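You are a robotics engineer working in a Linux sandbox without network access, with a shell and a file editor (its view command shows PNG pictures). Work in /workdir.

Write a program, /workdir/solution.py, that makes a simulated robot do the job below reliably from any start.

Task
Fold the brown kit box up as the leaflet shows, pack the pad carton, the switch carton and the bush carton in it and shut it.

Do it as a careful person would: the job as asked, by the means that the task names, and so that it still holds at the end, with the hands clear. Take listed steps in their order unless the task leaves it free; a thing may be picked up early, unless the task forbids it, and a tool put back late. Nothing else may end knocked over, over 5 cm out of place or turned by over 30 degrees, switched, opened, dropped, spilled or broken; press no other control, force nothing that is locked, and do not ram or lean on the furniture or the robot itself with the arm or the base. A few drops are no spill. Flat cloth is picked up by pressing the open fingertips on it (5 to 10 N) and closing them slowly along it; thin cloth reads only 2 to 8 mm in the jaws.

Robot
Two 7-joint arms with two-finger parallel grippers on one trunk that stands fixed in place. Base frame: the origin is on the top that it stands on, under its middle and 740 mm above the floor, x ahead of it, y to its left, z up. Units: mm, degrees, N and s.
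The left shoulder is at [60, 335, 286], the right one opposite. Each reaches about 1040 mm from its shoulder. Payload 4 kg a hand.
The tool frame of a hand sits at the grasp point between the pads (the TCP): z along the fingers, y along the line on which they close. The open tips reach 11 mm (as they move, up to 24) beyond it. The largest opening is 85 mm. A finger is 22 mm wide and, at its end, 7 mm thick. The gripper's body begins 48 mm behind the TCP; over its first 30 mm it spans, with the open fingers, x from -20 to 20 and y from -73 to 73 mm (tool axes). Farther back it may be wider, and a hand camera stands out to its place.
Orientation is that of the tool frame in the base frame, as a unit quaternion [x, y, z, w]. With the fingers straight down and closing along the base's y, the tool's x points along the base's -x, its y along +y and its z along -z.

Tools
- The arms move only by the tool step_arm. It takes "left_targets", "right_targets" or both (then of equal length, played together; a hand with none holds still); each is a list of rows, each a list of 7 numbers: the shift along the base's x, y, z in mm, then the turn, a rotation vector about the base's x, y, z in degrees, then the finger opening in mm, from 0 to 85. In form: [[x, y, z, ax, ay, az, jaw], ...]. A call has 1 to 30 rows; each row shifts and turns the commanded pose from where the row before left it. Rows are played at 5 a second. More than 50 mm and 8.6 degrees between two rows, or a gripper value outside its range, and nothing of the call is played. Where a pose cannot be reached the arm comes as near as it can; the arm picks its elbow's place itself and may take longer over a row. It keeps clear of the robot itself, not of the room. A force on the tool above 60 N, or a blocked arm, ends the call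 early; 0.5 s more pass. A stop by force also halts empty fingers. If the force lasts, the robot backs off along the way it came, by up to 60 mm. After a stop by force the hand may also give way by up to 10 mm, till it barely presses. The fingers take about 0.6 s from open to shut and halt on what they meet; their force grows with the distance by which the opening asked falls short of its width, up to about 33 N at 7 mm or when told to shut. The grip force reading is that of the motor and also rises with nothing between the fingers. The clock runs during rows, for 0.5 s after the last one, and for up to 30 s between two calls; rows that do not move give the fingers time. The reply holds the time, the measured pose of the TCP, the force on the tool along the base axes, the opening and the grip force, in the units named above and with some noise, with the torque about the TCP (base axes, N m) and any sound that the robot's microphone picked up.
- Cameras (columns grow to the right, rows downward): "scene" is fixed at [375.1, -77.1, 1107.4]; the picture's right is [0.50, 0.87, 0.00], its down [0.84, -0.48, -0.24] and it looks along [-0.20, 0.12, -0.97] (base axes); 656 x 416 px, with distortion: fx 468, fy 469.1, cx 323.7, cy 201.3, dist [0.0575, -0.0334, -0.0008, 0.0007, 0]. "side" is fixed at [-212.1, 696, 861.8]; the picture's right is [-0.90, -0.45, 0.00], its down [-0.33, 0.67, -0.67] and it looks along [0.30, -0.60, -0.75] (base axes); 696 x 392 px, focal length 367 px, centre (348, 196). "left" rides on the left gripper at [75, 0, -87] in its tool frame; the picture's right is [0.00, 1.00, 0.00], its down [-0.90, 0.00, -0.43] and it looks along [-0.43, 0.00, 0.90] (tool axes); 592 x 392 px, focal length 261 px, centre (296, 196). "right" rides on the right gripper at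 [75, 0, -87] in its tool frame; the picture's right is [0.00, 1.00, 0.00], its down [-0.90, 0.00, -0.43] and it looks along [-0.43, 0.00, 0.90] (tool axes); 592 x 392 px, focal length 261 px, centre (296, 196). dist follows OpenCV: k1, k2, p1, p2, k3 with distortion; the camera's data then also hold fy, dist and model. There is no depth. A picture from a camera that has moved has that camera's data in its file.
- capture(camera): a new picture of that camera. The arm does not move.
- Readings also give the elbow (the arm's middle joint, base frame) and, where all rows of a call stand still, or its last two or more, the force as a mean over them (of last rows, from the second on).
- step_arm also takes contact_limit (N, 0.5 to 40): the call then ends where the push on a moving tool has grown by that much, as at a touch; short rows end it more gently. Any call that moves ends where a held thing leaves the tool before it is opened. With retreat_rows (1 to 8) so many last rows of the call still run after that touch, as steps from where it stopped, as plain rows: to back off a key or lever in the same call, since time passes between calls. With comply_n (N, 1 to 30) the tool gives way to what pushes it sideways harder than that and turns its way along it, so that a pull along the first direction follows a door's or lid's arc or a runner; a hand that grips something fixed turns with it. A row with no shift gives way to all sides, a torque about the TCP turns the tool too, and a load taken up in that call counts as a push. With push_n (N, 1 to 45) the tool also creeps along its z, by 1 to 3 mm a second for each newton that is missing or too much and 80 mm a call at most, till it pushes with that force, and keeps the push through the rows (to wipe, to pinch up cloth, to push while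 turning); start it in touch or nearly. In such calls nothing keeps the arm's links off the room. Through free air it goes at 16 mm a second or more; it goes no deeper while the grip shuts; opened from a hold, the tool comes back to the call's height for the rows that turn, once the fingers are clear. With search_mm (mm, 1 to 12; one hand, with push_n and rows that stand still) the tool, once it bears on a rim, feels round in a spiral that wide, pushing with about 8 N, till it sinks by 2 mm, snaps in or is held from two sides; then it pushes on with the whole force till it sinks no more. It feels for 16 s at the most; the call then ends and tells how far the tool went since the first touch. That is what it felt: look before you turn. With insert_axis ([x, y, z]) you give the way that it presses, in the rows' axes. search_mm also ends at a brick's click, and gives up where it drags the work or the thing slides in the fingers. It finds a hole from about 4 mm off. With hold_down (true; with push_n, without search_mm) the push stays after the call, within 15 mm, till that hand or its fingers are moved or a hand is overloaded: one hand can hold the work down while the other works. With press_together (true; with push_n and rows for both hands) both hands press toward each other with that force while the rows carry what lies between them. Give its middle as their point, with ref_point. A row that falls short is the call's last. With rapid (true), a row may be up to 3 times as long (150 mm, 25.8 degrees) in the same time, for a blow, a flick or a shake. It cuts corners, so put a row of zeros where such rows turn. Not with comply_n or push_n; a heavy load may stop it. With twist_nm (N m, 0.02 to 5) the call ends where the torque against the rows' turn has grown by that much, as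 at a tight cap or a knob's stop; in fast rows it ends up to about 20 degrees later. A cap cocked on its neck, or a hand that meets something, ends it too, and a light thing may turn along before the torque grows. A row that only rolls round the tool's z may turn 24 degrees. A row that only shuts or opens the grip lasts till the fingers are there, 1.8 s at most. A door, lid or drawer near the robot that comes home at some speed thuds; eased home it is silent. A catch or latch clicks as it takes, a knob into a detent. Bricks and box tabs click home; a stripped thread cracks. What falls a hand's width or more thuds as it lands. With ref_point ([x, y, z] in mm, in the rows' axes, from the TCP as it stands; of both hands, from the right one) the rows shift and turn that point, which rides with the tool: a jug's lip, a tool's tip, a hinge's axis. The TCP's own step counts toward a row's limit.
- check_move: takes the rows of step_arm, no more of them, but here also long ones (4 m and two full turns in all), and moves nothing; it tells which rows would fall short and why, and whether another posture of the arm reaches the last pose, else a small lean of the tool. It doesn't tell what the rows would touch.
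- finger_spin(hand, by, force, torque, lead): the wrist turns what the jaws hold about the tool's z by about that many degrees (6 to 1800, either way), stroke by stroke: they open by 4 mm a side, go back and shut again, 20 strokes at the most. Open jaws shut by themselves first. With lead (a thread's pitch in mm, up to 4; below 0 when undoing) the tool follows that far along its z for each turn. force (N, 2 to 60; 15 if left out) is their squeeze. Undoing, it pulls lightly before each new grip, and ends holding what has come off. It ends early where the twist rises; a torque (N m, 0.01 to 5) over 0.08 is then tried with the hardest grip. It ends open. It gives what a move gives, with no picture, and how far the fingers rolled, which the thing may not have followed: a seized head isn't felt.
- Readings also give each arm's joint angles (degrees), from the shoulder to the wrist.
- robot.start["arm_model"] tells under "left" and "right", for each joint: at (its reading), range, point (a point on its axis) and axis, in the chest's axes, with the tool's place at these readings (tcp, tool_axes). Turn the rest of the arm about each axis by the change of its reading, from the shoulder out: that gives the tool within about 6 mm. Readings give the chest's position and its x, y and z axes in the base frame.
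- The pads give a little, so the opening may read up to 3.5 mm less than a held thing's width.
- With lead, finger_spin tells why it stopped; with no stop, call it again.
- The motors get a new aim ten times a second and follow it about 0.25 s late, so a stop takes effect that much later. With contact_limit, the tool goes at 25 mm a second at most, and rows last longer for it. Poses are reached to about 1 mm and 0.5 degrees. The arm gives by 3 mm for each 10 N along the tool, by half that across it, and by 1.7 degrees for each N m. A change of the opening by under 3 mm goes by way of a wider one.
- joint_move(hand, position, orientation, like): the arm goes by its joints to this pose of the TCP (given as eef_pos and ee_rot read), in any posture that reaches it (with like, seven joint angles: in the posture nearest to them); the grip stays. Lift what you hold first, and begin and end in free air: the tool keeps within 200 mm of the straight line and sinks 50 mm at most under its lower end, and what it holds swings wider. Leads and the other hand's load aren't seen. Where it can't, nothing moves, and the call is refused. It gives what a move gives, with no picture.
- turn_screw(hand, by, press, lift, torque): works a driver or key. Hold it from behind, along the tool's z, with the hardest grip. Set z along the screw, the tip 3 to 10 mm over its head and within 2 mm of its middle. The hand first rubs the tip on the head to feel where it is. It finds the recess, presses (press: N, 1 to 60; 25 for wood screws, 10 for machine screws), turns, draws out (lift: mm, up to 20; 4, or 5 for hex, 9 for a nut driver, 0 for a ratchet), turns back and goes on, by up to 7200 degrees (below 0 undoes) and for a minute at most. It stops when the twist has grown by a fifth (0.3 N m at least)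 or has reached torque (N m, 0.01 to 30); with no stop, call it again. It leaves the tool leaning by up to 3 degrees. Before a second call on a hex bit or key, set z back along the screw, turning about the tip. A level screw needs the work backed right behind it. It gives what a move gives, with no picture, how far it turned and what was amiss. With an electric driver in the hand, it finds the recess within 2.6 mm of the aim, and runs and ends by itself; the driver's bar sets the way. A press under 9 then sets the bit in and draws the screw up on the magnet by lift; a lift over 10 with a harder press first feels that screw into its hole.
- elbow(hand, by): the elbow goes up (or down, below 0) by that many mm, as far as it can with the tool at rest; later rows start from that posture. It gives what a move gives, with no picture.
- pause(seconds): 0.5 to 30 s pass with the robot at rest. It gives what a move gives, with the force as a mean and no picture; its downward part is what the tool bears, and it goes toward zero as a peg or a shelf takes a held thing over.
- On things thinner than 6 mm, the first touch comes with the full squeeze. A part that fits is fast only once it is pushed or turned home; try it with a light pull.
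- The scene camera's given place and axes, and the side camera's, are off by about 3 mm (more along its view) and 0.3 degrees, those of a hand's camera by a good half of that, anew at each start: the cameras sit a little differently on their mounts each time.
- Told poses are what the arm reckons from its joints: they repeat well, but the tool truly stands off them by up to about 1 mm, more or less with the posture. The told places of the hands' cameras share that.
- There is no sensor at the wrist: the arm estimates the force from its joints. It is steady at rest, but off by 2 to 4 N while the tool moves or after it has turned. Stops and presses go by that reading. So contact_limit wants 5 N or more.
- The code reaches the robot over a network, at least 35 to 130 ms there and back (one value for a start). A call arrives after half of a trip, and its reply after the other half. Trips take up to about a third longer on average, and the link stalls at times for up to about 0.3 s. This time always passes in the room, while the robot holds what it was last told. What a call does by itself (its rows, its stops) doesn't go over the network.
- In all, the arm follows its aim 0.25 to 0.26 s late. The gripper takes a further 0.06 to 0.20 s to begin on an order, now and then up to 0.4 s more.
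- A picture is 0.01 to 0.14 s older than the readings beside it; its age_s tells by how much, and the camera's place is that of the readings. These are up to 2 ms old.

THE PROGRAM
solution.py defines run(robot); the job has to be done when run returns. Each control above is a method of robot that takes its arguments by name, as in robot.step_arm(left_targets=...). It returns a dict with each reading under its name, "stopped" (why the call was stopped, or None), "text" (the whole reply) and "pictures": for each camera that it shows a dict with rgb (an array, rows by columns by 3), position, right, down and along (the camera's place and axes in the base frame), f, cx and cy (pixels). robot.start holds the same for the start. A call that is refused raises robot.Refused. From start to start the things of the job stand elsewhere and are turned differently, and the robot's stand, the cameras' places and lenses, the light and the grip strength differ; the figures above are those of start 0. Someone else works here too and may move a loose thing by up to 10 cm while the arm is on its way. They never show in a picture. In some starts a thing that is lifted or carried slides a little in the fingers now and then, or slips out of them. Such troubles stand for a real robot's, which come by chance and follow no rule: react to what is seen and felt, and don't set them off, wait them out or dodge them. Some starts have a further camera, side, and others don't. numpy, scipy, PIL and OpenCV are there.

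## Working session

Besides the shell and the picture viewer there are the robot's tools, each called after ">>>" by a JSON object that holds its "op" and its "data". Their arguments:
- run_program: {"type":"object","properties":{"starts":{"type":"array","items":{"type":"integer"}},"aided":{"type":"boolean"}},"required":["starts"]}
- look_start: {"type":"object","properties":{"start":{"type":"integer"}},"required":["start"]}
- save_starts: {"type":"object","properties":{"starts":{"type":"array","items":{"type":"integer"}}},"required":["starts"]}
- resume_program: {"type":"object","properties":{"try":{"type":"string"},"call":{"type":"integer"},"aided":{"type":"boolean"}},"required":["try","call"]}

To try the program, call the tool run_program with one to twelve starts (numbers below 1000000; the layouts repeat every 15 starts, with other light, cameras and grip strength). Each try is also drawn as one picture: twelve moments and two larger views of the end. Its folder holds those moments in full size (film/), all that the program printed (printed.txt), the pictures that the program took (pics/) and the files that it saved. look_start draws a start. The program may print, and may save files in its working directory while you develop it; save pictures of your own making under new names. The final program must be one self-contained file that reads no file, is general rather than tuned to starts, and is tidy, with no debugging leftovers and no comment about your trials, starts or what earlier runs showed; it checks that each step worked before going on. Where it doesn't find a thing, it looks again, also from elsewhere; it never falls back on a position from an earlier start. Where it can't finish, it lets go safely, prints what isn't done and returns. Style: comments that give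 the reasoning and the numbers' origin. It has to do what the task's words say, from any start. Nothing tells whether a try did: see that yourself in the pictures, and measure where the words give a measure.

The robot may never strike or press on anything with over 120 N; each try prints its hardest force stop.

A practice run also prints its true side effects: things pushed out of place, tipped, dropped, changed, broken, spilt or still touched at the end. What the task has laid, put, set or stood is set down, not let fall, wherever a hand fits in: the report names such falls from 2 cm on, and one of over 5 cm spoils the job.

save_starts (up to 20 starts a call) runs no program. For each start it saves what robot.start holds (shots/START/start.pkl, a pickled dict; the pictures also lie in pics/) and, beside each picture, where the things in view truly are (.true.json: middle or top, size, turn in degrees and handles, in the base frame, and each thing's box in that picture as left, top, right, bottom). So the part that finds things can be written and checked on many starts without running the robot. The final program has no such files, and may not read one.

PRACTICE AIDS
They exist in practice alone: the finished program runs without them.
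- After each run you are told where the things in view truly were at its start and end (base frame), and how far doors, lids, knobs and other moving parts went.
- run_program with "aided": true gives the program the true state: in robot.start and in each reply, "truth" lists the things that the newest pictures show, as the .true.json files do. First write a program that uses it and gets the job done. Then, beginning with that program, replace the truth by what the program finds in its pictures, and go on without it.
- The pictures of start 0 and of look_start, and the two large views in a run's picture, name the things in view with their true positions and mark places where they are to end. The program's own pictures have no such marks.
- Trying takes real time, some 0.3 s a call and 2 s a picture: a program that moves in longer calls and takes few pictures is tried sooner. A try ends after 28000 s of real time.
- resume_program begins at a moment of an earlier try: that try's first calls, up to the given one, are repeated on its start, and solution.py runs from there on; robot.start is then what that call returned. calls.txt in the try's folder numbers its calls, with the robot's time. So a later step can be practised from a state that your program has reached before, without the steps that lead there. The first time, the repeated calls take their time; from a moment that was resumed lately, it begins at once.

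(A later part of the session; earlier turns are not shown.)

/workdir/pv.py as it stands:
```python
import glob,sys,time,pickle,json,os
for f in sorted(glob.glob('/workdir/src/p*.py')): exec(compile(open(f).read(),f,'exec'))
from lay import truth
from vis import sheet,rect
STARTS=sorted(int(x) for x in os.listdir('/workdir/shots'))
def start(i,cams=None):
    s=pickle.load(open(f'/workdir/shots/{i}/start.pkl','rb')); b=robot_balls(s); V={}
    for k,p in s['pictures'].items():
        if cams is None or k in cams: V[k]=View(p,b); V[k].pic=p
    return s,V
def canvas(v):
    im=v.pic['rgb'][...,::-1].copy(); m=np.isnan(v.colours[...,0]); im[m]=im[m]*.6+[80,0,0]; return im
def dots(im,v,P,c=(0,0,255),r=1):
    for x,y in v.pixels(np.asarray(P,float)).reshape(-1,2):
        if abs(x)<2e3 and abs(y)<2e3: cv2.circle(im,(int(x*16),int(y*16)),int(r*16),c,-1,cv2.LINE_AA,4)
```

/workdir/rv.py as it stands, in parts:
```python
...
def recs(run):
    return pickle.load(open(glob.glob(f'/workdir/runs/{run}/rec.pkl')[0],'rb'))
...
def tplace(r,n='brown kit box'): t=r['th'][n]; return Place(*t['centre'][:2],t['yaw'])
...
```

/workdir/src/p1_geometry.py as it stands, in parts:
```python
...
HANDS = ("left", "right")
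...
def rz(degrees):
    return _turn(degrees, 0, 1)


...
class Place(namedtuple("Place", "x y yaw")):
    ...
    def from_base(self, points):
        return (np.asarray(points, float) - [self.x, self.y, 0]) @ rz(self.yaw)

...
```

```bash
cd /workdir && cat src/p5_sight.py; cat prim.py e.py | cut -c1-400; cat rv.py cp lg mm build
```

```text
# ---------------------------------------------------------------- seeing

def robot_balls(reply):
    """Closely set balls over the whole robot, to blank it out of the pictures."""
    rods = [(a, b, r, r) for a, b, r in STAND]
    links = [(0, 4), (4, 8), (8, 13), (13, 10), (10, 9), (14, 14), (15, 15), (16, 17),
             (18, 20), (20, 22), (22, 9), (20, 9), (19, 21), (21, 23), (23, 9), (21, 9)]
    for hand in HANDS:
        balls = arm_balls(hand, reply[hand + "_joint angles"], np.clip(reply[hand + "_width"], 0, 85))
        rods += [(balls[i], balls[j], RADII[i] + 2, RADII[j] + 2) for i, j in links]
        rods += [(tip, tip + 7 * unit(balls[9] - balls[10]), 14, 14) for tip in balls[TIPS]]
    return np.vstack([np.linspace([*a, ra], [*b, rb], int(2 * norm(np.subtract(b, a)) / ra) + 2)
                      for a, b, ra, rb in rods])


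class View:
    """A picture as logarithms of lightness, warmth (red over blue) and greenness, whose steps
    across an edge depend neither on the light nor on the camera's colour cast. What the robot
    hides is blank (NaN)."""

    def __init__(self, picture, robot):
        self.position = np.array(picture["position"], float)
        self.axes = np.array([picture[key] for key in ("right", "down", "along")], float)
        self.focal = picture["f"], picture.get("fy") or picture["f"]
        self.centre = picture["cx"], picture["cy"]
        self.dist = picture.get("dist")
        rgb = cv2.GaussianBlur(np.asarray(picture["rgb"], np.float32), (0, 0), 0.6)
        r, g, b = np.log(rgb + 8).transpose(2, 0, 1)
        self.colours = np.dstack([(r + 2 * g + b) / 4, r - b, 2 * g - r - b])
        height, width = r.shape
        rows, columns = np.mgrid[1:height:4, 1:width:4]
        rays = unit(np.dstack([(columns - self.centre[0]) / self.focal[0],
                               (rows - self.centre[1]) / self.focal[1], np.ones(rows.shape)]) @ self.axes)
        middles = robot[:, :3] - self.position
        grazing = norm(middles) ** 2 - robot[:, 3] ** 2
        hidden = (rays @ middles[grazing > 0].T > np.sqrt(grazing[grazing > 0])).any(-1)
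        self.colours[cv2.resize(hidden.astype(np.float32), (width, height)) > 0.3] = np.nan

    def pixels(self, points):
        x, y, z = np.moveaxis(((points - self.position) @ self.axes.T).astype(np.float32), -1, 0)
        depth = np.maximum(z, 1e-3)
        x, y = x / depth, y / depth
        if self.dist is not None:
            k1, k2, p1, p2, k3 = map(float, self.dist)
            x, y = np.clip(x, -3, 3), np.clip(y, -3, 3)
            r2 = np.minimum(x * x + y * y, 1.8)  # the series holds inside the picture only
            k = 1 + r2 * (k1 + r2 * (k2 + r2 * k3)) + 2 * p1 * y + 2 * p2 * x
            x, y = x * k + p2 * r2, y * k + p1 * r2
        return np.stack([self.focal[0] * x + self.centre[0], self.focal[1] * y + self.centre[1]], -1)

    def read(self, points):
        """The colours at an array (rows, columns) of points."""
        return cv2.remap(self.colours, self.pixels(points).astype(np.float32), None, cv2.INTER_LINEAR,
                         borderValue=(np.nan,) * 3)


# Things are found by their edges. A Sighting holds points of a thing's edges (in its own frame)
# that a view should show, the directions that lead across them out of the thing, and a test that
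# scores the colours inside against those outside from 0 to 1.
Sighting = namedtuple("Sighting", "view points across test")
LIGHT, WARM, GREEN = (np.s_[..., k] for k in range(3))


# The colours as read from pictures (warmth, greenness): bench 0.05, 0.05; card 0.5, 0.1; the
# room's floor 0.35, 0.1; pad carton -0.1, 0.8; bush carton 1.2, 0.9; the cartons' stripe -0.7.
def warmer(inner, outer):
    return ramp(inner[WARM] - outer[WARM], 0.03, 0.33) * ramp(inner[GREEN], 0.45, 0.3)


def greyer(inner, outer):
    redder = (outer[WARM] - outer[GREEN]) - (inner[WARM] - inner[GREEN])
    return ramp(redder + (inner - outer)[LIGHT] / 6, 0.03, 0.2) * ramp(np.abs(inner[WARM] - 0.05), 0.3, 0.15)


def unlike(inner, outer):
    return ramp(norm(inner - outer), 0.04, 0.3)


def blue(colour):
    return ramp(colour[WARM], -0.15, -0.4)


def bluer(inner, outer):
    return blue(inner) * ramp(outer[WARM] - inner[WARM], 0.05, 0.45)


def marks(sighting, places, width):
    """Each edge point's score (NaN if unseen) with the thing at each of some places. The colours
    are read so many mm to either side, or 1.3 pixels if that is more."""
    view, points, across, test = sighting
    places = np.atleast_2d(places)
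    turn, shift = np.swapaxes(rz(places[:, 2]), 1, 2), (places * [1, 1, 0])[:, None]
    points, across = points @ turn + shift, across @ turn
    across *= np.maximum(width, 1.3 * norm(points - view.position) / view.focal[0])[..., None]
    return test(view.read(points - across), view.read(points + across))


def total(sightings, places, width):
    return sum(np.concatenate([np.nansum(marks(sighting, part, width) - 0.15, 1)
                               for part in np.array_split(places, len(places) // 4000 + 1)])
               for sighting in sightings if len(sighting.points))


def settle(sightings, place, first, last, lever):
    """Climb to the best place nearby, in steps that halve from first to last (mm)."""
    around = np.array(list(itertools.product((0, -1, 1), repeat=3))) * [1, 1, np.degrees(1 / lever)]
    place, step = np.array(place, float), first
    while step >= last:
        for _ in range(6):
            k = np.argmax(total(sightings, place + step * around, 1.5 * step))
            place += step * around[k]
            if k == 0:
                break
        step /= 2
    return Place(place[0], place[1], wrap(place[2]))


def search(sightings, places, step, last, lever):
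    """The best of the few best in a grid of places, once each has been settled."""
    score, found = total(sightings, places, 0.7 * step), []
    for _ in range(5):
        best = places[np.argmax(score)]
        found.append(settle(sightings, best, step / 2, last, lever))
        score[(norm((places - best)[:, :2]) < 2.5 * step) & (np.abs(wrap(places - best)[:, 2]) < 20)] = -1e9
    return found[np.argmax(total(sightings, np.array(found), 1.5 * last))]


def quality(sightings, place, width):
    """How many of the edge points are in sight, and their mean score."""
    score = np.concatenate([[]] + [marks(s, place, width)[0] for s in sightings if len(s.points)])
    score = score[~np.isnan(score)]
    return len(score), score.mean() if len(score) else 0.0


def rim(corners, step):
    """Points round a level, anticlockwise outline, with the outward direction at each."""
    corners = np.asarray(corners, float)
    found = [(a + (b - a) * (k + 0.5) / n, np.cross(unit(b - a), Z))
             for a, b in zip(corners, np.roll(corners, -1, 0))
             for n in [int(norm(b - a) / step + 0.5)] for k in range(n)]
    return tuple(np.array(column) for column in zip(*found))


def within_reach(step, yaws):
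    places = grid(np.arange(-900, 901, step), np.arange(-900, 901, step), yaws)
    return places[norm(places[:, :2]) < 900]


def find_bench(views, leaflet):
    """The bench's top, with y to its back. The camera post stands on it, and so does the
    leaflet, which faces the front."""
    places = within_reach(40, leaflet.yaw + np.arange(-42, 43, 3))
    for spot in (np.zeros(3), leaflet.to_base(100 * Y)):
        local = np.einsum("nji,nj->ni", rz(places[:, 2]), spot - places * [1, 1, 0])
        places = places[(2 * np.abs(local[:, :2]) < BENCH).all(1)]
    sightings = [Sighting(view, *rim(oblong(*BENCH), 40), greyer) for view in views]
    place = search(sightings, places, 40, 4, 500)
    return place, quality(sightings, place, 15)


def find_leaflet(views):
    """The leaflet, by its brown drawings. Its board is 420 by 300 mm and leans back by 28
    degrees; its frame lies under the middle of its lower edge, with y to the back."""
    drawings = [(x, y, 42, 29) for x in (-152, -50, 50, 150) for y in (141, 227)]
    drawings += [(-150, 50, 42, 32), (-24, 50, 52, 36), (129, 47, 42, 38)]
    board = rx(62).T
    ring = np.array([rz(a) @ X for a in range(0, 360, 60)])
    points = np.vstack([[x, y, 0] + ring * [a, b, 0] for x, y, a, b in drawings]) @ board
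    sightings = [Sighting(view, points, np.tile(ring @ board, (len(drawings), 1)), warmer) for view in views]
    place = search(sightings, within_reach(30, np.arange(0, 360, 9)), 30, 7, 150)
    return place, quality(sightings, place, 15)


def _free(name, points):
    """Which points of a panel's rim lie on a cut edge rather than on a crease."""
    creased = [name] * (name != "floor") + [other for other, panel in PANELS.items() if panel.parent == name]
    return np.all([np.abs((points - PANELS[other].pivot) @ PANELS[other].out) > 2 for other in creased], 0)


RIMS = {name: (points, out, _free(name, points)) for name, panel in PANELS.items()
        for points, out in [rim(panel.outline, 5)]}


def card_depth(eye, rays, posed):
    """How far each ray goes till it meets the card."""
    depth = np.full(len(rays), np.inf)
    for name, (turn, shift) in posed.items():
        start, way, outline = (eye - shift) @ turn, rays @ turn, PANELS[name].outline
        t = (CARD / 2 - start[2]) / (way[:, 2] + 1e-12)
        out = unit(np.cross(np.roll(outline, -1, 0) - outline, Z))
        inside = ((start + t[:, None] * way) @ out.T < (outline * out).sum(1) + 1).all(1)
        depth = np.where(inside & (t > 0), np.minimum(depth, t), depth)
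    return depth


def box_sightings(view, place, angles, names=PANELS):
    """What a view should show of some panels: their outline against the bench, and their cut
    edges in front of other card."""
    eye, posed = place.from_base(view.position), frames(angles)
    points, out, face, free = (np.concatenate(column) for column in zip(*(
        (points @ turn.T + shift, out @ turn.T, 0 * out + turn[:, 2], free)
        for (points, out, free), (turn, shift) in ((RIMS[name], posed[name]) for name in names))))
    rays = unit(points - eye)
    across = unit(np.cross(np.cross(face, out), rays))
    across *= np.sign((across * out).sum(1))[:, None]
    seen = card_depth(eye, rays, posed) > norm(points - eye) - 6
    points = points + CARD / 2 * np.sign((across * face).sum(1))[:, None] * face
    bare = np.isinf(card_depth(eye, unit(points + 4 * across - eye), posed))
    return (Sighting(view, points[seen & bare], across[seen & bare], warmer),
            Sighting(view, points[seen & free & ~bare], across[seen & free & ~bare], unlike))


def thinned(sightings, every):
    return [s._replace(points=s.points[::every], across=s.across[::every]) for s in sightings]


def find_blank(views, room):
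    sightings = thinned([box_sightings(view, room.bench, {})[0] for view in views], 5)
    place = search(sightings, room.places(30, np.arange(0, 360, 6)), 30, 1.5, 200)
    return place, quality(sightings, place, 6)


# The cartons' sizes, and how well a colour matches each. All have a blue stripe at one end.
Looks = namedtuple("Looks", "size colour")
CARTONS = {
    "pad": Looks((78, 56, 19), lambda c: ramp(c[GREEN] - np.maximum(c[WARM], 0), 0.15, 0.45)),
    "switch": Looks((70, 36, 26), lambda c: ramp(np.abs(c[WARM] - 0.05) + np.abs(c[GREEN]), 0.45, 0.3)),
    "bush": Looks((58, 32, 20), lambda c: ramp(np.minimum(c[WARM] - 0.3, c[GREEN]), 0.25, 0.5))}


def carton_sightings(views, name, size):
    def test(inner, outer):
        step = unlike(inner, outer)
        if name == "switch":  # as grey as the bench, but lighter
            step = ramp((inner - outer)[LIGHT] + np.abs(inner - outer)[WARM], 0.04, 0.3)
        return np.maximum(CARTONS[name].colour(inner) * step, bluer(inner, outer))

    length, width, height = size
    stripe = rim(oblong(0.12 * length, width, height, -0.44 * length), width / 3)
    return [Sighting(view, *edges, check) for view in views
            for edges, check in ((rim(oblong(*size), 11), test), (stripe, bluer))]


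def find_carton(views, name, places):
    sightings = carton_sightings(views, name, CARTONS[name].size)
    place = search(sightings, places, 10, 1, 35)
    return place, quality(sightings, place, 3)


# ---------------------------------------------------------------- development harness
import pickle,time,traceback
LOG=open('log.txt','w'); REC=[]; MAXFAIL=3
def log(*a,**k): print(*a,file=LOG,**k); LOG.flush()
short=lambda k:''.join(w[:2] for w in k.split())
ints=lambda p:[int(round(float(x))) for x in p]
class Spy:
    def __init__(s,robot): s.r=robot; s.start=robot.start; s.Refused=robot.Refused; s.th={}; s.fresh=set(); s.n=0; s.shot={}; s.take(robot.start); s.peak=0
    def take(s,r):
        t=r.get('truth') or []
        if isinstance(t,dict): t=t['things']
        for x in t: k=x['name'].replace('brown kit box ','').replace('lid wing','wing').replace('lid flap','flap'); s.th[k]=x; s.fresh.add(k)
    def __getattr__(s,name):
        def call(**k):
            s.n+=1; r=getattr(s.r,name)(**k)
            if name=='capture':
                s.take(r); p=dict(r['pictures'][k['camera']]); p['rgb']=cv2.imencode('.png',p['rgb'])[1]; s.shot[k['camera']]=p
            else:
                s.fresh=set(); s.shot={}
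                ex=[l.replace('the force on the tool','')[11:70] for l in r['text'].split('\n') if ('heard' in l or 'out of reach' in l or 'stopped' in l) and not ('left the tool' in l and 'move_carton' not in str(traceback.extract_stack()))]
                if ex: log(' {#%d'%s.n,*ex,'}',end='')
            return r
        return call
class W(Packer):
    USE=False  # take the truth instead of what is seen
    last={}
    def record(s,kind,args):
        s.views(*HANDS,*s.fixed); r=s.robot
        REC.append(dict(kind=kind,args=args,n=r.n,reply={k:v for k,v in s.reply.items() if k not in('pictures','text','truth')},pics=r.shot,box=s.box and tuple(s.box),angles=dict(s.angles),
            cartons={k:(tuple(c.place),c.size,c.z) for k,c in {**s.cartons,**s.packed_cartons()}.items()},th=dict(r.th),fresh=set(r.fresh)))
    def true_angles(s): return {k:v['now'] for k,v in s.robot.th.items() if 'now' in v and k in PANELS}
    def changes(s):
        ch={k:v for k,v in s.true_angles().items() if abs(v-s.last.get(k,0))>2 and v>-20}; s.last.update(ch); b=s.robot.th.get('brown kit box')
        if ch: log(' ->',' '.join(f"{short(k)}={v:.0f}" for k,v in ch.items()),end='')
        if b and b['tilt']>2: log(' TILT',b['tilt'],end='')
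    def note(s,tag,*a):
        if tag=='step': return log('\n#%d t%.0f'%(s.robot.n,s.reply['time_s']),short(a[0]),ints(s.box),end=' ')
        if tag=='plan': return log(a[0].hand[0]+str(a[0].way),'h%d'%a[0].hold,'%.1f'%a[1],end='')
        if tag=='move': return log('\n#%d MOVE'%s.robot.n,ints(s.box),ints(a[0]),end='')
        if tag=='carton': return log(' C',a[0],a[1][0],ints(a[2].place),end='')
        if tag=='refused': return log(' REFUSED',a[0],ints(s.joints(a[0])),ints(a[1]),ints(s.joints(OTHER[a[0]])),end='')
        if tag=='hop': return np.abs(s.joints(a[0])-a[1]).max()>8 and log(' HOPOFF',ints(s.joints(a[0])-a[1]),end='')
        if tag=='retry':
            s.last['fails']=s.last.get('fails',0)+1; log('\n#%d RETRY'%s.robot.n,a[0],end='')
            if s.last['fails']>MAXFAIL: raise Trouble('enough')
            return
        h=a[0]; B=rz(s.box.yaw)
        log(' |',tag,'F%s'%str(ints(B.T@s.force(h))).replace(' ',''),end='')
        if s.robot.th and tag not in('pre',): s.views(h); s.changes()
class T(W):
    def survey(s):
        s.record('start',()); v=s.views
        def views(*c):
            s.views=v; s.record('round',()); s.views=views; return v(*c)
        s.views=views; s.look_round(); s.views=v
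        b=s.robot.th['brown kit box']['centre']; s.room=Room(*map(Place._make,min(ROOMS,key=lambda r:np.hypot(r[0][0]-b[0],r[0][1]-b[1]))[1])); s.see_box(); s.see_cartons(CARTONS)
    def see_box(s,*hands,spread=0):
        s.record('box',(hands,spread)); b=s.robot.th['brown kit box']
        if 'brown kit box' in s.robot.fresh:
            new=Place(*b['centre'][:2],b['yaw'])
            if s.box and shift_between(new,s.box)>4: log(' (box',ints(np.subtract(new,s.box)),')',end='')
            s.box=new
        s.changes()
    def gauge(s,e,c):
        s.see_box(); REC[-1].update(kind='gauge',args=(dict(e),c)); s.angles.update(e); s.angles.update({k:v for k,v in s.true_angles().items() if k in e and k in s.robot.fresh}); s.changes()
    def see_cartons(s,names=None):
        s.record('cartons',())
        for n in names or list(s.cartons):
            t=s.robot.th[n+' carton']; new=Place(*t['centre'][:2],t['yaw'])
            if names or n+' carton' in s.robot.fresh:
                if n in s.cartons and norm(np.subtract(new,s.cartons[n].place)[:2])>3 or t['tilt']>3: log(' (%s'%n,ints(np.subtract(new,s.cartons[n].place)),t['centre'][2],t['tilt'],')',end='')
                s.cartons[n]=Carton(new,CARTONS[n].size,0 if t['centre'][2]<CARTONS[n].size[2]/2+2 else 3)
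    def see_carton(s,n,h): s.see_cartons(); REC[-1].update(kind='carton',args=(n,h))
    def find_carton(s,n): s.see_cartons(); REC[-1].update(kind='find',args=(n,))
def harness(robot,cls):
    d=cls(Spy(robot))
    try: d.survey(); d.work(); log('\nDONE t%.0f'%d.reply['time_s'])
    except Exception as e: log('\nFAILED',traceback.format_exc()[-700:] if not isinstance(e,Trouble) else e)
    finally: pickle.dump(REC,open('rec.pkl','wb'))
ROOMS=[([52.0, 162.0], [[-85.0, 155.0, 89.6], [-135.0, 97.5, 80.6]]), ([284.0, 333.0], [[310.0, 185.0, -134.9], [435.0, 195.0, -146.9]]), ([145.0, -140.0], [[-85.0, -150.0, 89.9], [-135.0, -165.0, 101.9]]), ([223.0, 270.0], [[235.0, 115.0, -135.0], [307.5, 135.0, -135.0]]), ([264.0, 379.0], [[300.0, 185.0, -135.1], [427.5, 202.5, -147.3]]), ([260.0, 400.0], [[305.0, 185.0, -135.3], [330.0, 157.5, 
def run(robot): harness(robot,T)
# recorded perception calls
from pv import *
def recs(run):
    return pickle.load(open(glob.glob(f'/workdir/runs/{run}/rec.pkl')[0],'rb'))
def rviews(r,cams=None):
    b=robot_balls(r['reply']); V={}
    for k,p in r['pics'].items():
        if cams is None or k in cams: p=dict(p); p['rgb']=cv2.imdecode(p['rgb'],1); V[k]=View(p,b); V[k].pic=p
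    return V
def tplace(r,n='brown kit box'): t=r['th'][n]; return Place(*t['centre'][:2],t['yaw'])
def tangles(r): return {k:v['now'] for k,v in r['th'].items() if 'now' in v and k in PANELS}
if __name__=='__main__':
    R=recs(sys.argv[1]); ims=[]; k=float(sys.argv[3])
    for a in sys.argv[4:]:
        n,cams=a.split(':'); r=min(R,key=lambda r:abs(r['n']-int(n)))
        for c in cams.split(','):
            if c in r['pics']: im=cv2.resize(cv2.imdecode(r['pics'][c]['rgb'],1)[...,::-1],None,fx=k,fy=k,interpolation=cv2.INTER_AREA); cv2.putText(im,f"{r['n']} {c}",(3,14),0,.5,(255,0,255),1); ims.append(im)
    sheet(ims,int(sys.argv[2]),'/workdir/tmp/a.jpg')
#!/usr/bin/env python3
# cp cols scale run:call[,call..] ... -> tmp/a.jpg (the first capture at or after each call)
import sys,glob,os
from vis import *
ims=[];k=float(sys.argv[2])
for a in sys.argv[3:]:
    run,ns=a.split(':'); d=glob.glob('/workdir/runs/'+run)[0]
    fs=sorted([f for f in glob.glob(d+'/pics/*.png')],key=lambda f:int(os.path.basename(f).split('_')[0]))
    cs=[int(l.split()[0]) for l in open(d+'/calls.txt') if 'capture' in l and l[0].isdigit()]
    m=dict(zip(cs[::-1],fs[::-1]))
    for n in map(int,ns.split(',')):
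        n=min(c for c in m if c>=n); f=m[n]; im=cv2.resize(cv2.imread(f),None,fx=k,fy=k,interpolation=cv2.INTER_CUBIC if k>1 else cv2.INTER_AREA)
        cv2.putText(im,'%d %s'%(n,f.split('_')[-1][:-4]),(3,14),0,.5,(255,0,255),1); ims.append(im)
sheet(ims,int(sys.argv[1]),'/workdir/tmp/a.jpg')
#!/bin/bash
for d in $(ls -d /workdir/runs/* | tail -${1:-1} | head -${2:-99}); do echo "== ${d##*/}"; sed 's/, /,/g' $d/log.txt; echo; done
#!/bin/bash
# mock runs on two cores
cd /workdir; export OMP_NUM_THREADS=1
printf '%s\n' "$@" | xargs -P2 -I{} sh -c 'timeout 900 python3 mock.py {} > tmp/m_{}.txt 2>&1'
for i in "$@"; do cat tmp/m_$i.txt; done
#!/bin/bash
cd /workdir; cat src/p*.py "$@" > solution.py
```

```bash
cd /workdir && ls runs | tail -20 && ls tmp/*.py | head -40 && ./lg 3 | cut -c1-900; ls runs/030*/ 
```

```text
023_start19
024_start19
025_start19
026_start19
027_start19
028_start19
029_start19
030_start19
031_start19
032_start19
033_start19
034_start0
034_start11
034_start9
035_start0
035_start11
035_start9
036_start0
036_start11
036_start9
tmp/d1.py
tmp/d2.py
tmp/e033.py
== 036_start0

#17 t17 risi [52,162,-4] r4 h92 0.6
#18 RETRY the left arm finds no free way
#22 t21 risi [52,162,-4] l8 h59 0.5 | pre F[13,-7,-2] (box [-5,0,-1] ) -> risi=20 | top F[3,-7,7] -> risi=158 -> risi=91
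#63 MOVE [47,162,-6] [173,559,24] HOPOFF [6,5,-3,0,6,8,-1] (box [1,-2,1] )
#148 t260 lesi [173,559,24] l19 h170 0.7 | pre F[-11,-3,-2] (box [8,4,-1] ) -> lesi=20 | top F[-1,-4,8] -> lesi=158 -> lesi=91
#185 MOVE [180,565,23] [217,333,360] (box [-5,-5,0] )
#208 t361 rifrea [217,333,0] r0 h44 1.0 | top F[3,-12,-1] -> risi=94 rifrea=94 (box [6,22,11] )
#233 MOVE [223,355,11] [223,267,361]
#255 t449 lefrea [222,268,1] r4 h44 0.6 | top F[0,0,-2] -> lesi=86 lefrea=148 -> lesi=92 lefrea=86
#280 t481 frwa [222,268,1] r6 h44 0.9 -> risi=92 rifrea=88 | pre F[0,-16,1] -> risi=88 rifrea=55 wato=3 inwa=15 | over F[-3,-13,30] -> risi=78 rifrea=122 lesi=89 frwa=92 lefrea=155 wato=22 inwa=68 {#307 row 12 (right hand):  passed its limit at 66 N (the reading }
#307 RETRY the right hand was stopped -> rifrea=85 frwa=74 lefrea=89 wato=12 inwa=62
#313 t518 frwa [223,270,1] r8 h44 0.9 (box [4,3,1] ) -> rifrea=76 frwa=48 wato=8 inwa=44 | over F[-3,-11,26] -> rifrea=92 frwa=91 lefrea=104 wato=11 inwa=85 {#331 row 13 (right hand): the arm was blocked; the commanded pos }
#331 RETRY the right hand was stopped (box [-1,-11,-2] ) -> risi=82 rifrea=81 frwa=49 lefrea=89 wato=8 inwa=56
#337 t545 frwa [226,262,0] r8 h44 0.9 | over F[0,-1,7] -> rifrea=91 frwa=90 wato=16 inwa=99 | pull F[-6,31,21] -> wato=29 inwa=113 | press F[1,10,29] -> risi=88 wato=70 inwa=106 | press F[0,8,29] -> wato=85 inwa=80 | press F[2,8,28] -> wato=87 inwa=72
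#368 RETRY the tabs haven't clicked home
FAILED enough

== 036_start11

#17 t16 lesi [314,388,108] r2 h179 1.0 | pre F[-17,3,4] (box [-2,2,-1] ) -> lesi=19 | top F[-9,7,11] -> lesi=158 -> lesi=91
#52 t58 risi [312,390,107] l9 h55 1.0 | pre F[18,-2,1] -> risi=21 | top F[6,1,12] -> risi=158 -> risi=91
#87 t98 rifrea [314,390,106] l6 h197 1.0 | top F[4,-2,0] -> rifrea=146 risi=87 -> rifrea=85 risi=92
#113 t138 lefrea [313,387,106] l7 h197 1.0 | top F[4,-1,0] -> lesi=84 lefrea=146 -> lesi=90 lefrea=84
#131 t166 frwa [313,388,106] l6 h55 0.9 (box [-2,-4,1] ) | pre F[2,-16,2] -> wato=2 inwa=15 | over F[4,1,4] -> rifrea=90 risi=88 frwa=90 wato=14 inwa=109 lesi=88 lefrea=90 | pull F[2,22,13] -> wato=58 inwa=122 | press F[6,1,37] -> wato=70 inwa=106 lesi=90 | press F[2,2,40] -> inwa=108 | press F[1,-4,16] -> wato=61 inwa=119 {#174 row 3 (right hand):  passed its limit at 60 N (the readings }
#174 RETRY the tabs haven't clicked home (box [17,-12,-19] ) -> risi=91 frwa=52 wato=37 inwa=71
#180 t233 frwa [328,373,88] l8 h55 0.9 | over F[4,0,2] | pull F[1,14,28] -> rifrea=87 frwa=28 inwa=68 lefrea=86 | press F[-6,0,35] -> rifrea=84 frwa=1 wato=29 inwa=54 lefrea=84 | press F[-5,0,39] | press F[-4,0,37]
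#211 RETRY the tabs haven't clicked home (box [-1,-4,0] ) -> rifrea=94 risi=94 frwa=15
#216 t276 frwa [327,370,88] l8 h55 0.9 | over F[1,0,1] -> frwa=25 wato=38 inwa=71 | pull F[1,17,25] | press F[-3,1,34] -> frwa=17 wato=34 inwa=62 | press F[-2,0,40] | press F[-1,1,40] -> inwa=57
#247 RETRY the tabs haven't clicked home (box [0,-5,-1] )
#252 t320 frwa [327,365,87] l8 h55 0.9 | over F[2,1,1] -> frwa=25 wato=38 inwa=71 | pull F[1,17,26] | press F[-3,0,36] -> frwa=17 wato=34 inwa=62 | press F[-4,2,40] | press F[-2,1,38] -> inwa=58
#283 RETRY the tabs haven't clicked home
FAILED enough

== 036_start9

#17 t17 risi [203,127,-9] l8 h57 1.0 | pre F[16,-3,-1] (box [-6,1,-2] ) -> risi=21 | top F[6,-4,7] -> risi=158 -> risi=91
#55 MOVE [197,128,-11] [224,167,339] HOPOFF [18,0,15,0,3,1,-1] (box [2,-4,0] )
#83 t131 lesi [225,168,-21] r16 h115 0.7 | pre F[-14,1,2] (box [2,-1,1] ) -> lesi=20 | top F[-3,3,7] -> lesi=157 -> lesi=90
#119 t178 rifrea [227,167,-20] r2 h44 1.0 | top F[-1,2,-1] -> risi=87 rifrea=144 -> risi=92 rifrea=84
#147 t221 lefrea [226,167,-20] r11 h119 0.5 | top F[3,-4,-2] -> lesi=135 lefrea=-4 (box [18,9,6] ) -> lesi=90 lefrea=4
#174 RETRY the left front ear has sprung back to 4 degrees
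#179 t259 lefrea [244,177,-14] r11 h119 0.5 | top F[-15,-33,6] -> bawa=3 frwa=-11 wato=8 lesi=110 lefrea=31 TILT 3 (box [29,17,11] ) -> bawa=0 frwa=-0 wato=1 lesi=90 lefrea=4
#201 RETRY the left front ear has sprung back to 4 degrees
#206 t286 lefrea [272,194,-3] r2 h44 1.0 | top F[1,0,-2] -> lesi=86 lefrea=146 -> lesi=90 lefrea=85
#228 t314 frwa [272,194,-3] r2 h181 0.7 | pre F[2,-19,1] -> wato=6 inwa=14 | over F[2,-4,-1] -> risi=87 rifrea=90 frwa=90 wato=22 inwa=100 lesi=88 lefrea=90 | pull F[5,14,8] -> wato=57 inwa=122 | press F[1,3,27] -> risi=89 wato=72 inwa=102 | press F[-1,-1,32] -> inwa=106 | press F[-4,1,9] -> wato=61 inwa=118
#274 RETRY the tabs haven't clicked home (box [14,7,18] ) -> rifrea=87 frwa=52 wato=37 inwa=71 lesi=90 lefrea=87
#279 MOVE [286,202,15] [205,195,345]
#296 t430 frwa [204,195,-15] r8 h44 0.8 | over F[-3,2,1] | pull F[-4,18,16] -> rifrea=84 frwa=24 lefrea=85 | press F[0,5,7] -> risi=79 rifrea=69 frwa=9 wato=32 inwa=58 | press F[0,3,29] -> frwa=15 | press F[1,5,11] -> frwa=8
#330 RETRY the tabs haven't clicked home
FAILED enough

calls.txt
data.pkl
film
film.png
log.txt
pics
printed.txt
solution.py
```

```bash
cd /workdir && cat runs/030*/log.txt | cut -c1-400; tail -45 runs/030*/solution.py | cut -c1-260; cat runs/029*/log.txt | cut -c1-300 | tail -30
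```

```text
    -> inner=130 top=16 front=90 fearL=90 sideR=88 fearR=90 bearR=-31 sideL=88 bearL=-30 box 258 367 1 109.0 0
tuck t248 l err [1.4, 2.7, -1.6] F [1, 7, 3] w 0.0 /0
    -> inner=134 box 258 367 1 109.0 0
tuck t249 l err [1.7, 4.3, 1.7] F [0, 12, 10] w 0.0 /0
    -> inner=131 top=31 box 261 368 1 110.0 0
tuck t250 l err [1.6, 4.5, 1.0] F [2, 12, 6] w 0.0 /0
    -> inner=124 top=54 front=91 box 262 368 1 110.0 0
tuck t252 l err [1.8, 5.3, 0.9] F [2, 14, 6] w 0.0 /0
    -> inner=122 top=58 box 263 369 1 110.0 0
tuck t253 l err [1.0, 2.4, -3.5] F [0, 8, 0] w 0.0 /0
    ->  box 263 369 2 111.0 0
tuck t256 l err [-0.6, 1.9, -3.0] F [-3, 5, -1] w 85.2 /85
    -> inner=121 box 264 370 2 111.0 0
tuck t257 l err [-0.0, 2.8, -2.4] F [0, 5, -2] w 85.2 /85
    ->  box 264 370 2 111.0 0
tuck t258 l err [-0.1, 2.6, 4.6] F [-3, 7, 18] w 86.0 /85
    -> top=59 box 264 370 1 111.0 0
tuck t259 l err [-0.2, 2.7, 7.4] F [-2, 8, 26] w 86.0 /85 heard: click, click
    -> inner=100 top=81 front=90 box 264 370 1 111.0 0
tuck t261 l err [0.1, 2.6, 11.6] F [-5, 8, 36] w 86.5 /85
    -> inner=90 top=91 box 264 370 1 111.0 0
up t264 l err [0.6, 0.1, -0.7] F [1, -1, -1] w 85.2 /85
    -> top=89 box 264 370 1 111.0 0
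        for _ in range(3):
            s.play(w,[s.told[w]._replace(p=s.measured(w).p+C@B@(-N*c.out-2*Z)-B@c.out)],rest=1)
            if (s.force(w)-bias)@B@c.out>.8*N: break
        s.show(w,'pre'); p0=s.measured(w).p
        s.play(w,[s.told[w]._replace(p=p0+B@(L*(c.ray(t)-c.out)-c.out)+C@B@(-N*c.ray(t)+200/L*c.ray(t+90))) for t in np.linspace(0,e,7)[1:]],mm=30); s.show(w,'arc'); s.look(w)
        s.play(w,[s.told[w]._replace(p=s.measured(w).p+B@c.out*(L*(1-cos(e))+12))],mm=15); s.see(w)
    def fold(s,name,L,top,N=14,wait=4.5,alongs=(0,30,-30)):
        w,P=s.engage(fold_job(s.angles,name,L,top,alongs)); c=P.crease; B=rz(s.box.yaw); o=OTHER[w]
        for _ in range(3):
            if L*sin(s.angles.get(name,0))>6: break
            s.lift(w,P,L,N)
        a=s.angles.get(name,0)
        over=lambda a0:[P.on_edge(L,t) for t in np.arange(a0,90,10)]+[P.on_face(L-16,t) for t in np.linspace(90,top,int((top-90)/10)+2)]
        s.go(w,[P.on_edge(L,a,12)],mm=15); s.go(w,over(a),'top',mm=8+L/8)
        if wait: s.wait(wait); s.look(w)
        b=.625*top-12
        s.go(w,[P.on_face(L-16,t) for t in np.arange(top-15,90,-15)]+[P.on_edge(L,t,5) for t in np.linspace(90,min(b,90),4)],mm=20); s.play(w,[shifted(s.told[w],B@c.out*5+25*Z)],mm=20); s.clear(w); s.see(w)
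    def ear(s,name,top=152,nudge=True):
        w,P=s.engage(ear_job(s.angles,name,top)); a=s.angles[name]
        s.go(w,[P.at(a,10)],mm=20); s.go(w,[P.at(t) for t in np.linspace(a,top,12)],'top',mm=20); s.wait(4.5); s.look(w); s.go(w,[P.at(t) for t in(120,100,75,60)],mm=20); s.look(w)
        if nudge: s.go(w,P.nudge(),mm=15)
        s.clear(w); s.see(w)
    def edge(s):
        R,t=frames(s.angles)['inner wall']; e=R@[0,-200.5,1.5]+t-[0,-86.5,1.5]; return atan2(e[2],-e[1]),norm(e)
    def roll(s,alongs=(-53,)):
        w,P=s.engage(roll_job(s.angles,alongs))
        Q=min((Pusher(Crease('wall top',{}),-P.along,l*P.lean,-P.flip) for l in(1,-1)),key=lambda q:norm(turn_between(q.axes,P.at(0,0,1).R)))
        for _ in range(3):
            if s.edge()[0]>8: break
            s.lift(w,Q,60.9)
        a,c=s.edge(); P.along*=.4; c-=3; s.go(w,[P.rise(a,c+10)],mm=15)
        s.go(w,[P.rise(t,np.interp(t,[a,a+25,80],[c-4,c-9,c-11])) for t in np.linspace(a,85,9)],'rise',w,mm=20)
        P.along=0
        for p in P.roll()+P.tuck():
            if not s.go(w,[p],'tuck',w,mm=5,contact_limit=25): return
        s.go(w,[P.at(-88,22,-1,12)],'home',w); s.go(w,[P.at(-90,14,-1,12)],'home',w); s.go(w,[P.at(-90,4,-1,12)],'home',w); s.go(w,[P.at(-60,15,-1,12),P.at(-60,90,-1,4)],'up',w+' scene side',mm=15)
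def run(robot):
    try: d=W(robot); exp(d)
    except Trouble as e: log('TROUBLE',e)
def exp(d):
    d.init(19,keep=True); w='left'; P=Roller(0,-28,-1); A=P.at(0,0,-1,5).R; s=-np.sign(A[2,1]); k=np.sign(A[0,1])*s
    def at(u,y,z,jaw,yaw): return tip_at((u,y,z),rz(k*yaw)@A,jaw,s*(jaw/2+7),11)
    for p in [at(-15,-70,30,0,0),at(-15,-80,24,0,0),at(-15,-87,16,0,0),at(-15,-90,9,0,0),at(-15,-88,23,0,0),at(-15,-88,23,85,0),at(-15,-88,23,85,15)]+[at(-15,-88,z,85,15) for z in(11,5,-1)]:
        d.go(w,[p],'tuck',w,mm=6,jaw=10)
    d.go(w,[at(-15,-84,24,85,12),at(-15,-60,30,85,0),at(-15,-60,90,85,0)],'up',w+' side')
    -> sideR=90 inner=12 bearR=-31 top=5 fearL=84 sideL=89 fearR=84 bearL=-30 box 258 367 1 109.0 0
tuck t229 l err [0.1, -0.7, 0.4] F [-2, -4, 1] w 0.0 /0
    ->  box 258 367 1 109.0 0
tuck t231 l err [-0.1, -2.7, 1.6] F [-1, -6, 1] w 0.0 /0
    -> inner=31 top=17 front=2 box 258 367 1 109.0 0
tuck t233 l err [-0.1, -1.1, 0.9] F [0, -4, 4] w 0.0 /0
    -> inner=59 top=20 front=0 box 258 367 1 109.0 0
tuck t234 l err [0.5, -1.2, 0.8] F [0, -4, 1] w 0.0 /0
    -> inner=84 top=18 front=3 box 258 367 1 109.0 0
tuck t236 l err [0.3, -0.4, -0.6] F [-1, -2, -1] w 0.0 /0
    -> inner=81 front=14 box 258 367 1 109.0 0
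tuck t237 l err [0.5, -0.8, 0.2] F [-2, -4, 2] w 0.0 /0
    -> inner=82 front=31 box 258 367 1 109.0 0
tuck t239 l err [0.9, 0.2, 0.8] F [2, -3, 0] w 0.0 /0
    -> sideR=87 inner=85 top=17 front=54 fearL=86 sideL=88 fearR=86 box 258 367 1 109.0 0
tuck t242 l err [0.8, -0.2, 0.5] F [1, 0, 3] w 0.0 /0
    -> inner=91 front=72 fearL=88 fearR=88 box 258 367 1 109.0 0
tuck t243 l err [0.8, 0.5, 0.4] F [-1, 0, 2] w 0.0 /0
    -> inner=93 front=84 fearL=89 fearR=89 box 258 367 1 109.0 0
tuck t244 l err [0.8, 1.0, 0.4] F [-1, 0, 2] w 0.0 /0
    -> inner=110 front=86 box 258 367 1 109.0 0
tuck t246 l err [0.6, 0.9, 0.7] F [0, 1, 5] w 0.0 /0
    -> sideR=88 inner=130 front=90 box 258 367 1 109.0 0
tuck t247 l err [0.9, 3.9, 1.1] F [-1, 8, 5] w 0.0 /0
    -> inner=132 top=28 sideL=89 box 258 367 1 109.0 0
tuck t248 l err [2.1, 5.9, -1.1] F [1, 11, -1] w 0.0 /0
    -> inner=129 top=37 front=91 box 263 369 1 110.0 0
```

```bash
cd /workdir && cat runs/028*/log.txt | cut -c1-300 | tail -20; sed -n 1,200p sim.py | cut -c1-220 | head -70
```

```text
tuck t244 l err [-0.0, 2.5, -2.8] F [0, 9, -3] w 0.0 /0
    ->  box 266 374 2 111.0 0
tuck t246 l err [2.6, 2.5, -1.7] F [6, 8, -1] w 0.0 /0
    -> top=59 box 266 373 1 111.0 0
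tuck t248 l err [-0.1, 1.4, -1.0] F [0, 6, 0] w 85.2 /85
    ->  box 266 374 1 111.0 0
tuck t250 l err [0.3, 2.1, -1.2] F [0, 9, 0] w 85.2 /85
    ->  box 267 374 1 111.0 0
tuck t251 l err [-1.8, 2.1, 1.6] F [-2, 10, 5] w 86.5 /85
    ->  box 267 374 1 111.0 0
tuck t252 l err [-1.9, 2.0, 5.0] F [-2, 12, 14] w 86.8 /85
    -> inner=119 top=60 box 267 374 1 111.0 0
tuck t253 l err [-1.5, 2.1, 7.2] F [-4, 12, 22] w 86.8 /85
    -> inner=107 top=73 box 267 374 1 111.0 0
tuck t254 l err [-1.6, 2.0, 9.6] F [-4, 14, 28] w 86.8 /85 heard: click, click
    -> inner=98 top=82 sideR=89 box 267 374 1 111.0 0
tuck t255 l err [-1.2, 1.9, 12.6] F [-4, 13, 35] w 86.8 /85
    -> inner=95 top=86 sideL=89 box 267 374 1 111.0 0
up t259 l err [-0.6, 0.5, 0.6] F [1, -1, -1] w 85.2 /85
    -> inner=98 top=81 box 267 375 2 112.0 0
"""My own rough model of blank + two floating grippers, box frame, mm."""
import numpy as np, mujoco, cv2
from scipy.spatial.transform import Rotation as Rot, Slerp
from scipy.spatial import ConvexHull
def rectp(u,v0,v1,u1=None): u1=u if u1 is None else u1; return [(-u,v0),(u,v0),(u1,v1),(-u1,v1)]
PAN={'floor':(None,(0,0),None,[rectp(95,-78,85),rectp(35,-78,-83),rectp(95,-82.7,-85),[(71.5,-78),(95,-78),(95,-83),(71.5,-83)],[(-71.5,-78),(-95,-78),(-95,-83),(-71.5,-83)]],0),
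 'front':('floor',(0,-86.5),(-1,0),[rectp(97.5,-86.5,-139.6)],193),
 'top':('front',(0,-139.6),(-1,0),[rectp(93.5,-139.6,-146.4)],187),
 'inner':('top',(0,-146.4),(-1,0),[rectp(93.5,-146.4,-197.3,91.5)]+[[(k*36.5,-190),(k*70,-190),(k*70,-200.5),(k*36.5,-200.5)] for k in(1,-1)],187),
 'back':('floor',(0,86.7),(1,0),[rectp(97,86.7,139.8)],193),
 'lid':('back',(0,139.8),(1,0),[rectp(92.2,139.8,302.7)],184),
 'flap':('lid',(0,302.7),(1,0),[rectp(86,302.7,346.7,76)],172)}
for s,n in((1,'R'),(-1,'L')):
    f=lambda P:[(s*a,b) for a,b in P]
    PAN['side'+n]=('floor',(s*96.5,0),(0,-s),[f([(96.5,-84.5),(149.7,-84.5),(149.7,84.5),(96.5,84.5)])],169)
    for t,m in((-1,'f'),(1,'b')):
        PAN[m+'ear'+n]=('side'+n,(s*123,t*83.2),(t,0),[f([(100,t*83.2),(148.3,t*83.2),(148.3,t*125),(138,t*142.5),(100,t*142.5)])],48)
    PAN['wing'+n]=('lid',(s*92.2,220),(0,-s),[f([(92.2,146),(100,147),(110,154),(120,165),(136,194),(136,277),(92.2,295)])],149)
def V(*a): return ' '.join('%.6g'%(x/1000) for x in a)
def link(y0,z0,y1,z1,t,w):
    a=np.arctan2(-(y1-y0),z1-z0); return f'<geom class="g" type="box" pos="{V(0,(y0+y1)/2,(z0+z1)/2)}" euler="{a} 0 0" size="{V(w/2,t/2,np.hypot(y1-y0,z1-z0)/2+t/3)}"/>'
class Sim:
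    def __init__(s,mu_t=.35,mu_c=.4,mu_p=.8,m=1.05,hands='ab',spring=.05,rigid=False,grip=1.):
        s.mc=m; assets=[]
        def body(n):
            par,piv,ax,polys,L=PAN[n]; o=np.array(piv)-(PAN[par][1] if par else (0,0))
            x=f'<body name="{n}" pos="{V(*o,0 if par else 1.5)}">'+(f'<joint name="{n}" axis="{ax[0]} {ax[1]} 0" damping="{L*2e-5}" frictionloss="{L*5.5e-5}" solreffriction=".004 1" solimpfriction=".99 .999 .001" armatur
            for i,P in enumerate(polys):
                assets.append(f'<mesh name="{n}{i}" vertex="{V(*[c for p in P for z in(-1.5,1.5) for c in(p[0]-piv[0],p[1]-piv[1],z)])}"/>')
                x+=f'<geom type="mesh" mesh="{n}{i}" density="180" friction="{mu_c}" rgba=".8 .6 .35 1"/>'
            return x+''.join(body(c) for c in PAN if PAN[c][0]==n)+'</body>'
        B=body('floor'); H=eq=ten=act=''
        for k,h in enumerate(hands):
            H+=f'<body name="{h}" gravcomp="1" childclass="h{k}">'+''.join(f'<joint name="{h}{i}" type="slide" axis="{a}" stiffness="{kk}" damping="{kk*.08}" armature="1"/>' for i,(a,kk) in enumerate((('1 0 0',2500),('0 
            H+=f'<joint name="{h}3" type="ball" pos="0 0 0" stiffness="25" damping="2" armature=".02"/><body pos="{V(0,0,-138.4)}" gravcomp="1">'
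            H+=f'<geom type="cylinder" size=".038 .12" pos="0 0 -.072"/><geom type="box" size=".02 .038 .012" pos="0 0 .058"/><geom type="box" size=".015 .017 .012" pos="0 0 .078"/><geom type="box" size=".013 .016 .019" 
            for f,e in(('r',0),('l',np.pi)):
                n=h+f; lim='solimplimit="0.95 0.99 0.001" solreflimit="0.005 1" axis="1 0 0"'
                H+=(f'<body euler="0 0 {e}"><body pos="0 0.0306011 0.054904"><joint name="{n}d" range="0 .8" armature=".005" damping=".1" {lim}/>{link(0,0,31.5,-4.1,11,14)}<body name="{n}c" pos="0 .0315 -.0041"><joint na
                f'<body pos="0 .0132 .0609"><joint range="-.297 .85" armature=".001" stiffness="{spring}" springref="2.62" damping=".00125" axis="1 0 0"/>{link(0,0,37,44,11,39)}<body name="{n}f" pos="0 .055 .0375"><joint
                f'<geom name="{n}pad" type="box" size=".011 .0035 .01875" pos="0 -.022 .03227" friction="{mu_p}" priority="2" rgba=".5 .5 .55 1"/><site name="{n}s" pos="0 -.0255 .03227"/></body></body></body>').replace('
                eq+=f'<connect anchor="0 0 0" body1="{n}f" body2="{n}c" solimp=".95 .99 .001" solref=".004 1"/>'
            H+='</body></body>'
            eq+=f'<joint joint1="{h}rd" joint2="{h}ld" solimp=".95 .99 .001" solref=".004 1"/>'
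            ten+=f'<fixed name="{h}"><joint joint="{h}rd" coef=".5"/><joint joint="{h}ld" coef=".5"/></fixed>'
            act+=f'<position name="{h}" tendon="{h}" kp="57" kv="4" forcerange="{-3.7*grip} {3.7*grip}"/>'
        xml=f'''<mujoco><compiler angle="radian"/><option timestep="0.001" integrator="implicitfast" cone="elliptic" impratio="10"><flag multiccd="enable"/></option>
<default><geom solref=".003 1" solimp=".98 .999 .0005" contype="1" conaffinity="7"/><default class="h0"><geom contype="2" conaffinity="5" mass=".015" friction=".5" rgba=".25 .25 .3 1"/></default><default class="h1"><geom
<asset>{''.join(assets)}</asset><worldbody><geom name="table" type="plane" size="1 1 .1" friction="{mu_t}" priority="1"/>{B}{H}</worldbody><equality>{eq}</equality><tendon>{ten}</tendon><actuator>{act}</actuator></mujoco
        s.m=mujoco.MjModel.from_xml_string(xml); s.d=mujoco.MjData(s.m); s.hands=hands
        s.names=[n for n in PAN if n!='floor']; s.jid=np.array([s.m.joint(n).id for n in s.names]); s.qa=s.m.jnt_qposadr[s.jid]
        s.L=np.array([PAN[n][4] for n in s.names])/1000; s.mx=np.zeros(len(s.L)); s.rest=s.mx.copy(); s.cmd={}; s.latched=False; s.frames=[]; s.fmax=0
        for k,h in enumerate(hands): s.put(h,(np.array([400.*(2*k-1),0,400]),np.diag([-1.,1,-1]),85))
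    def setcmd(s,h,P):
        p,R,j=P; a=s.m.joint(h+'0').qposadr[0]; s.m.qpos_spring[a:a+3]=np.array(p)/1000; s.m.qpos_spring[a+3:a+7]=Rot.from_matrix(R).as_quat()[[3,0,1,2]]
        s.d.actuator(h).ctrl=np.arcsin(37/57.5)-np.arcsin((37-(85.4-j)/2)/57.5)+(.07 if j<.5 else 0); return a
    def put(s,h,P):
        a=s.setcmd(h,P); s.d.qpos[a:a+7]=s.m.qpos_spring[a:a+7]; s.cmd[h]=P; mujoco.mj_forward(s.m,s.d)
    def preset(s,**kw):
        for n,v in kw.items():
            mx,now=v if isinstance(v,tuple) else (v,None)
            for i,k in enumerate(s.names):
                if k==n or k[:-1]==n: s.mx[i]=mx; s.rest[i]=mx-4.4-.375*mx; s.d.qpos[s.qa[i]]=np.radians(s.rest[i] if now is None else now)
        mujoco.mj_forward(s.m,s.d)
    def tick(s):
        th=np.degrees(s.d.qpos[s.qa]); s.mx=np.maximum(s.mx,np.abs(th)); sp=5+.435*s.mx
        e=np.clip(th-s.rest,-sp,sp); e-=np.sign(e)*np.maximum(np.abs(e)-.86*sp,0)*.01/1.; s.rest=th-e
        k=s.mc*s.L/np.radians(sp)*(1.05-.4*np.exp(-s.mx/25)); r=s.rest.copy(); a=dict(zip(s.names,th))
        if not s.latched and a['front']>80:
            b=s.d.body('inner'); f=s.d.body('floor'); p=f.xmat.reshape(3,3).T@(b.xpos+b.xmat.reshape(3,3)@[0,-.052,0]-f.xpos)*1000
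```

```bash
cd /workdir && sed -n '155,176p' runs/036_start11/calls.txt | cut -c1-200; ls runs/036_start11 | head; cat > tmp/d3.py <<'E'
from rv import *
for run,lo,hi in (('036_start11',128,182),('036_start9',226,280)):
    R=recs(run)
    for r in R:
        if lo<=r['n']<=hi:
            b=tplace(r); print(r['n'],r['kind'],np.round(b,1),[ (h,b.from_base(r['reply'][h+'_eef_pos']).round(),(rz(-b.yaw)@r['reply'][h+'_wrist_force']).round()) for h in HANDS])
E
OMP_NUM_THREADS=1 PYTHONPATH=. python3 tmp/d3.py
```

```text
155 200.1 s capture
156 200.2 s capture
157 200.3 s capture
158 201.9 s step_arm
159 208.5 s step_arm
160 208.6 s capture
161 212.1 s step_arm
162 212.1 s capture
163 215.2 s step_arm
164 216.3 s step_arm
165 218.7 s step_arm
166 218.8 s capture
167 220.0 s step_arm
168 222.6 s step_arm
169 222.6 s capture
170 223.8 s step_arm
171 226.4 s step_arm
172 226.5 s capture
173 228.7 s step_arm
174 230.0 s step_arm
175 231.0 s step_arm
176 232.6 s step_arm
calls.txt
film
film.png
log.txt
pics
printed.txt
rec.pkl
solution.pyTraceback (most recent call last):
  File "/workdir/tmp/d3.py", line 1, in <module>
    from rv import *
  File "/workdir/rv.py", line 2, in <module>
    from pv import *
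  File "/workdir/pv.py", line 2, in <module>
    for f in sorted(glob.glob('/workdir/src/p*.py')): exec(compile(open(f).read(),f,'exec'))
                                                      ~~~~^^^^^^^^^^^^^^^^^^^^^^^^^^^^^^^^^^
  File "/workdir/src/p1_geometry.py", line 5, in <module>
    import cv2
ModuleNotFoundError: No module named 'cv2'
```

```bash
cd /workdir && echo $PYTHONPATH; cat > py <<'E'
#!/bin/bash
cd /workdir; OMP_NUM_THREADS=1 PYTHONPATH=$PYTHONPATH:/workdir exec python3 "$@"
E
chmod +x py; ./py tmp/d3.py | sed 's/array//g'; ./cp 3 0.8 036_start11:162,166,169
```

```text
131 gauge [313. 388. 106.] [('left', ([-123.,  -63.,  113.]), ([ 4.,  0., -1.])), ('right', ([32., 55., 28.]), ([-3.,  6., 21.]))]
131 box [313. 388. 106.] [('left', ([-123.,  -63.,  113.]), ([ 4.,  0., -1.])), ('right', ([32., 55., 28.]), ([-3.,  6., 21.]))]
131 cartons [313. 388. 106.] [('left', ([-123.,  -63.,  113.]), ([ 4.,  0., -1.])), ('right', ([32., 55., 28.]), ([-3.,  6., 21.]))]
139 box [311. 384. 107.] [('left', ([ 177., -240.,  316.]), ([ 2., -2.,  1.])), ('right', ([-36.,  48., 105.]), ([-2.,  3., -1.]))]
148 box [312. 385. 107.] [('left', ([ -49., -219.,  112.]), ([ 1., -0.,  1.])), ('right', ([-42.,  52.,  29.]), ([-8.,  7., 33.]))]
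157 gauge [311. 385. 107.] [('left', ([ -49., -224.,   88.]), ([ 1., -0., -0.])), ('right', ([-41.,  51.,  28.]), ([-7.,  8., 31.]))]
180 box [328. 373.  88.] [('left', ([  6., -37., 112.]), ([2., 2., 0.])), ('right', ([-43.,  62., 110.]), ([-4.,  3., -2.]))]
180 cartons [328. 373.  88.] [('left', ([  6., -37., 112.]), ([2., 2., 0.])), ('right', ([-43.,  62., 110.]), ([-4.,  3., -2.]))]
228 gauge [272. 194.  -3.] [('left', ([-36.,  58.,  28.]), ([ 3., -1., 24.])), ('right', ([-121.,  -58.,  112.]), ([ 1.,  1., -2.]))]
228 box [272. 194.  -3.] [('left', ([-36.,  58.,  28.]), ([ 3., -1., 24.])), ('right', ([-121.,  -58.,  112.]), ([ 1.,  1., -2.]))]
228 cartons [272. 194.  -3.] [('left', ([-36.,  58.,  28.]), ([ 3., -1., 24.])), ('right', ([-121.,  -58.,  112.]), ([ 1.,  1., -2.]))]
239 box [272. 194.  -3.] [('left', ([ 40.,  50., 104.]), ([ 1., -3., -2.])), ('right', ([307., -88., 352.]), ([-1.,  5.,  1.]))]
247 box [272. 194.  -3.] [('left', ([40., 50., 28.]), ([ 1., -2., 30.])), ('right', ([  48., -220.,  112.]), ([ 3., -3., -3.]))]
256 gauge [272. 195.  -3.] [('left', ([40., 50., 29.]), ([ 3.,  0., 29.])), ('right', ([  48., -225.,   87.]), ([ 3., -4., -7.]))]
279 box [286. 202.  15.] [('left', ([ 68.,  20., 112.]), ([ 1., -3., -3.])), ('right', ([-11., -56., 112.]), ([-1., -4., -4.]))]
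279 cartons [286. 202.  15.] [('left', ([ 68.,  20., 112.]), ([ 1., -3., -3.])), ('right', ([-11., -56., 112.]), ([-1., -4., -4.]))]
```

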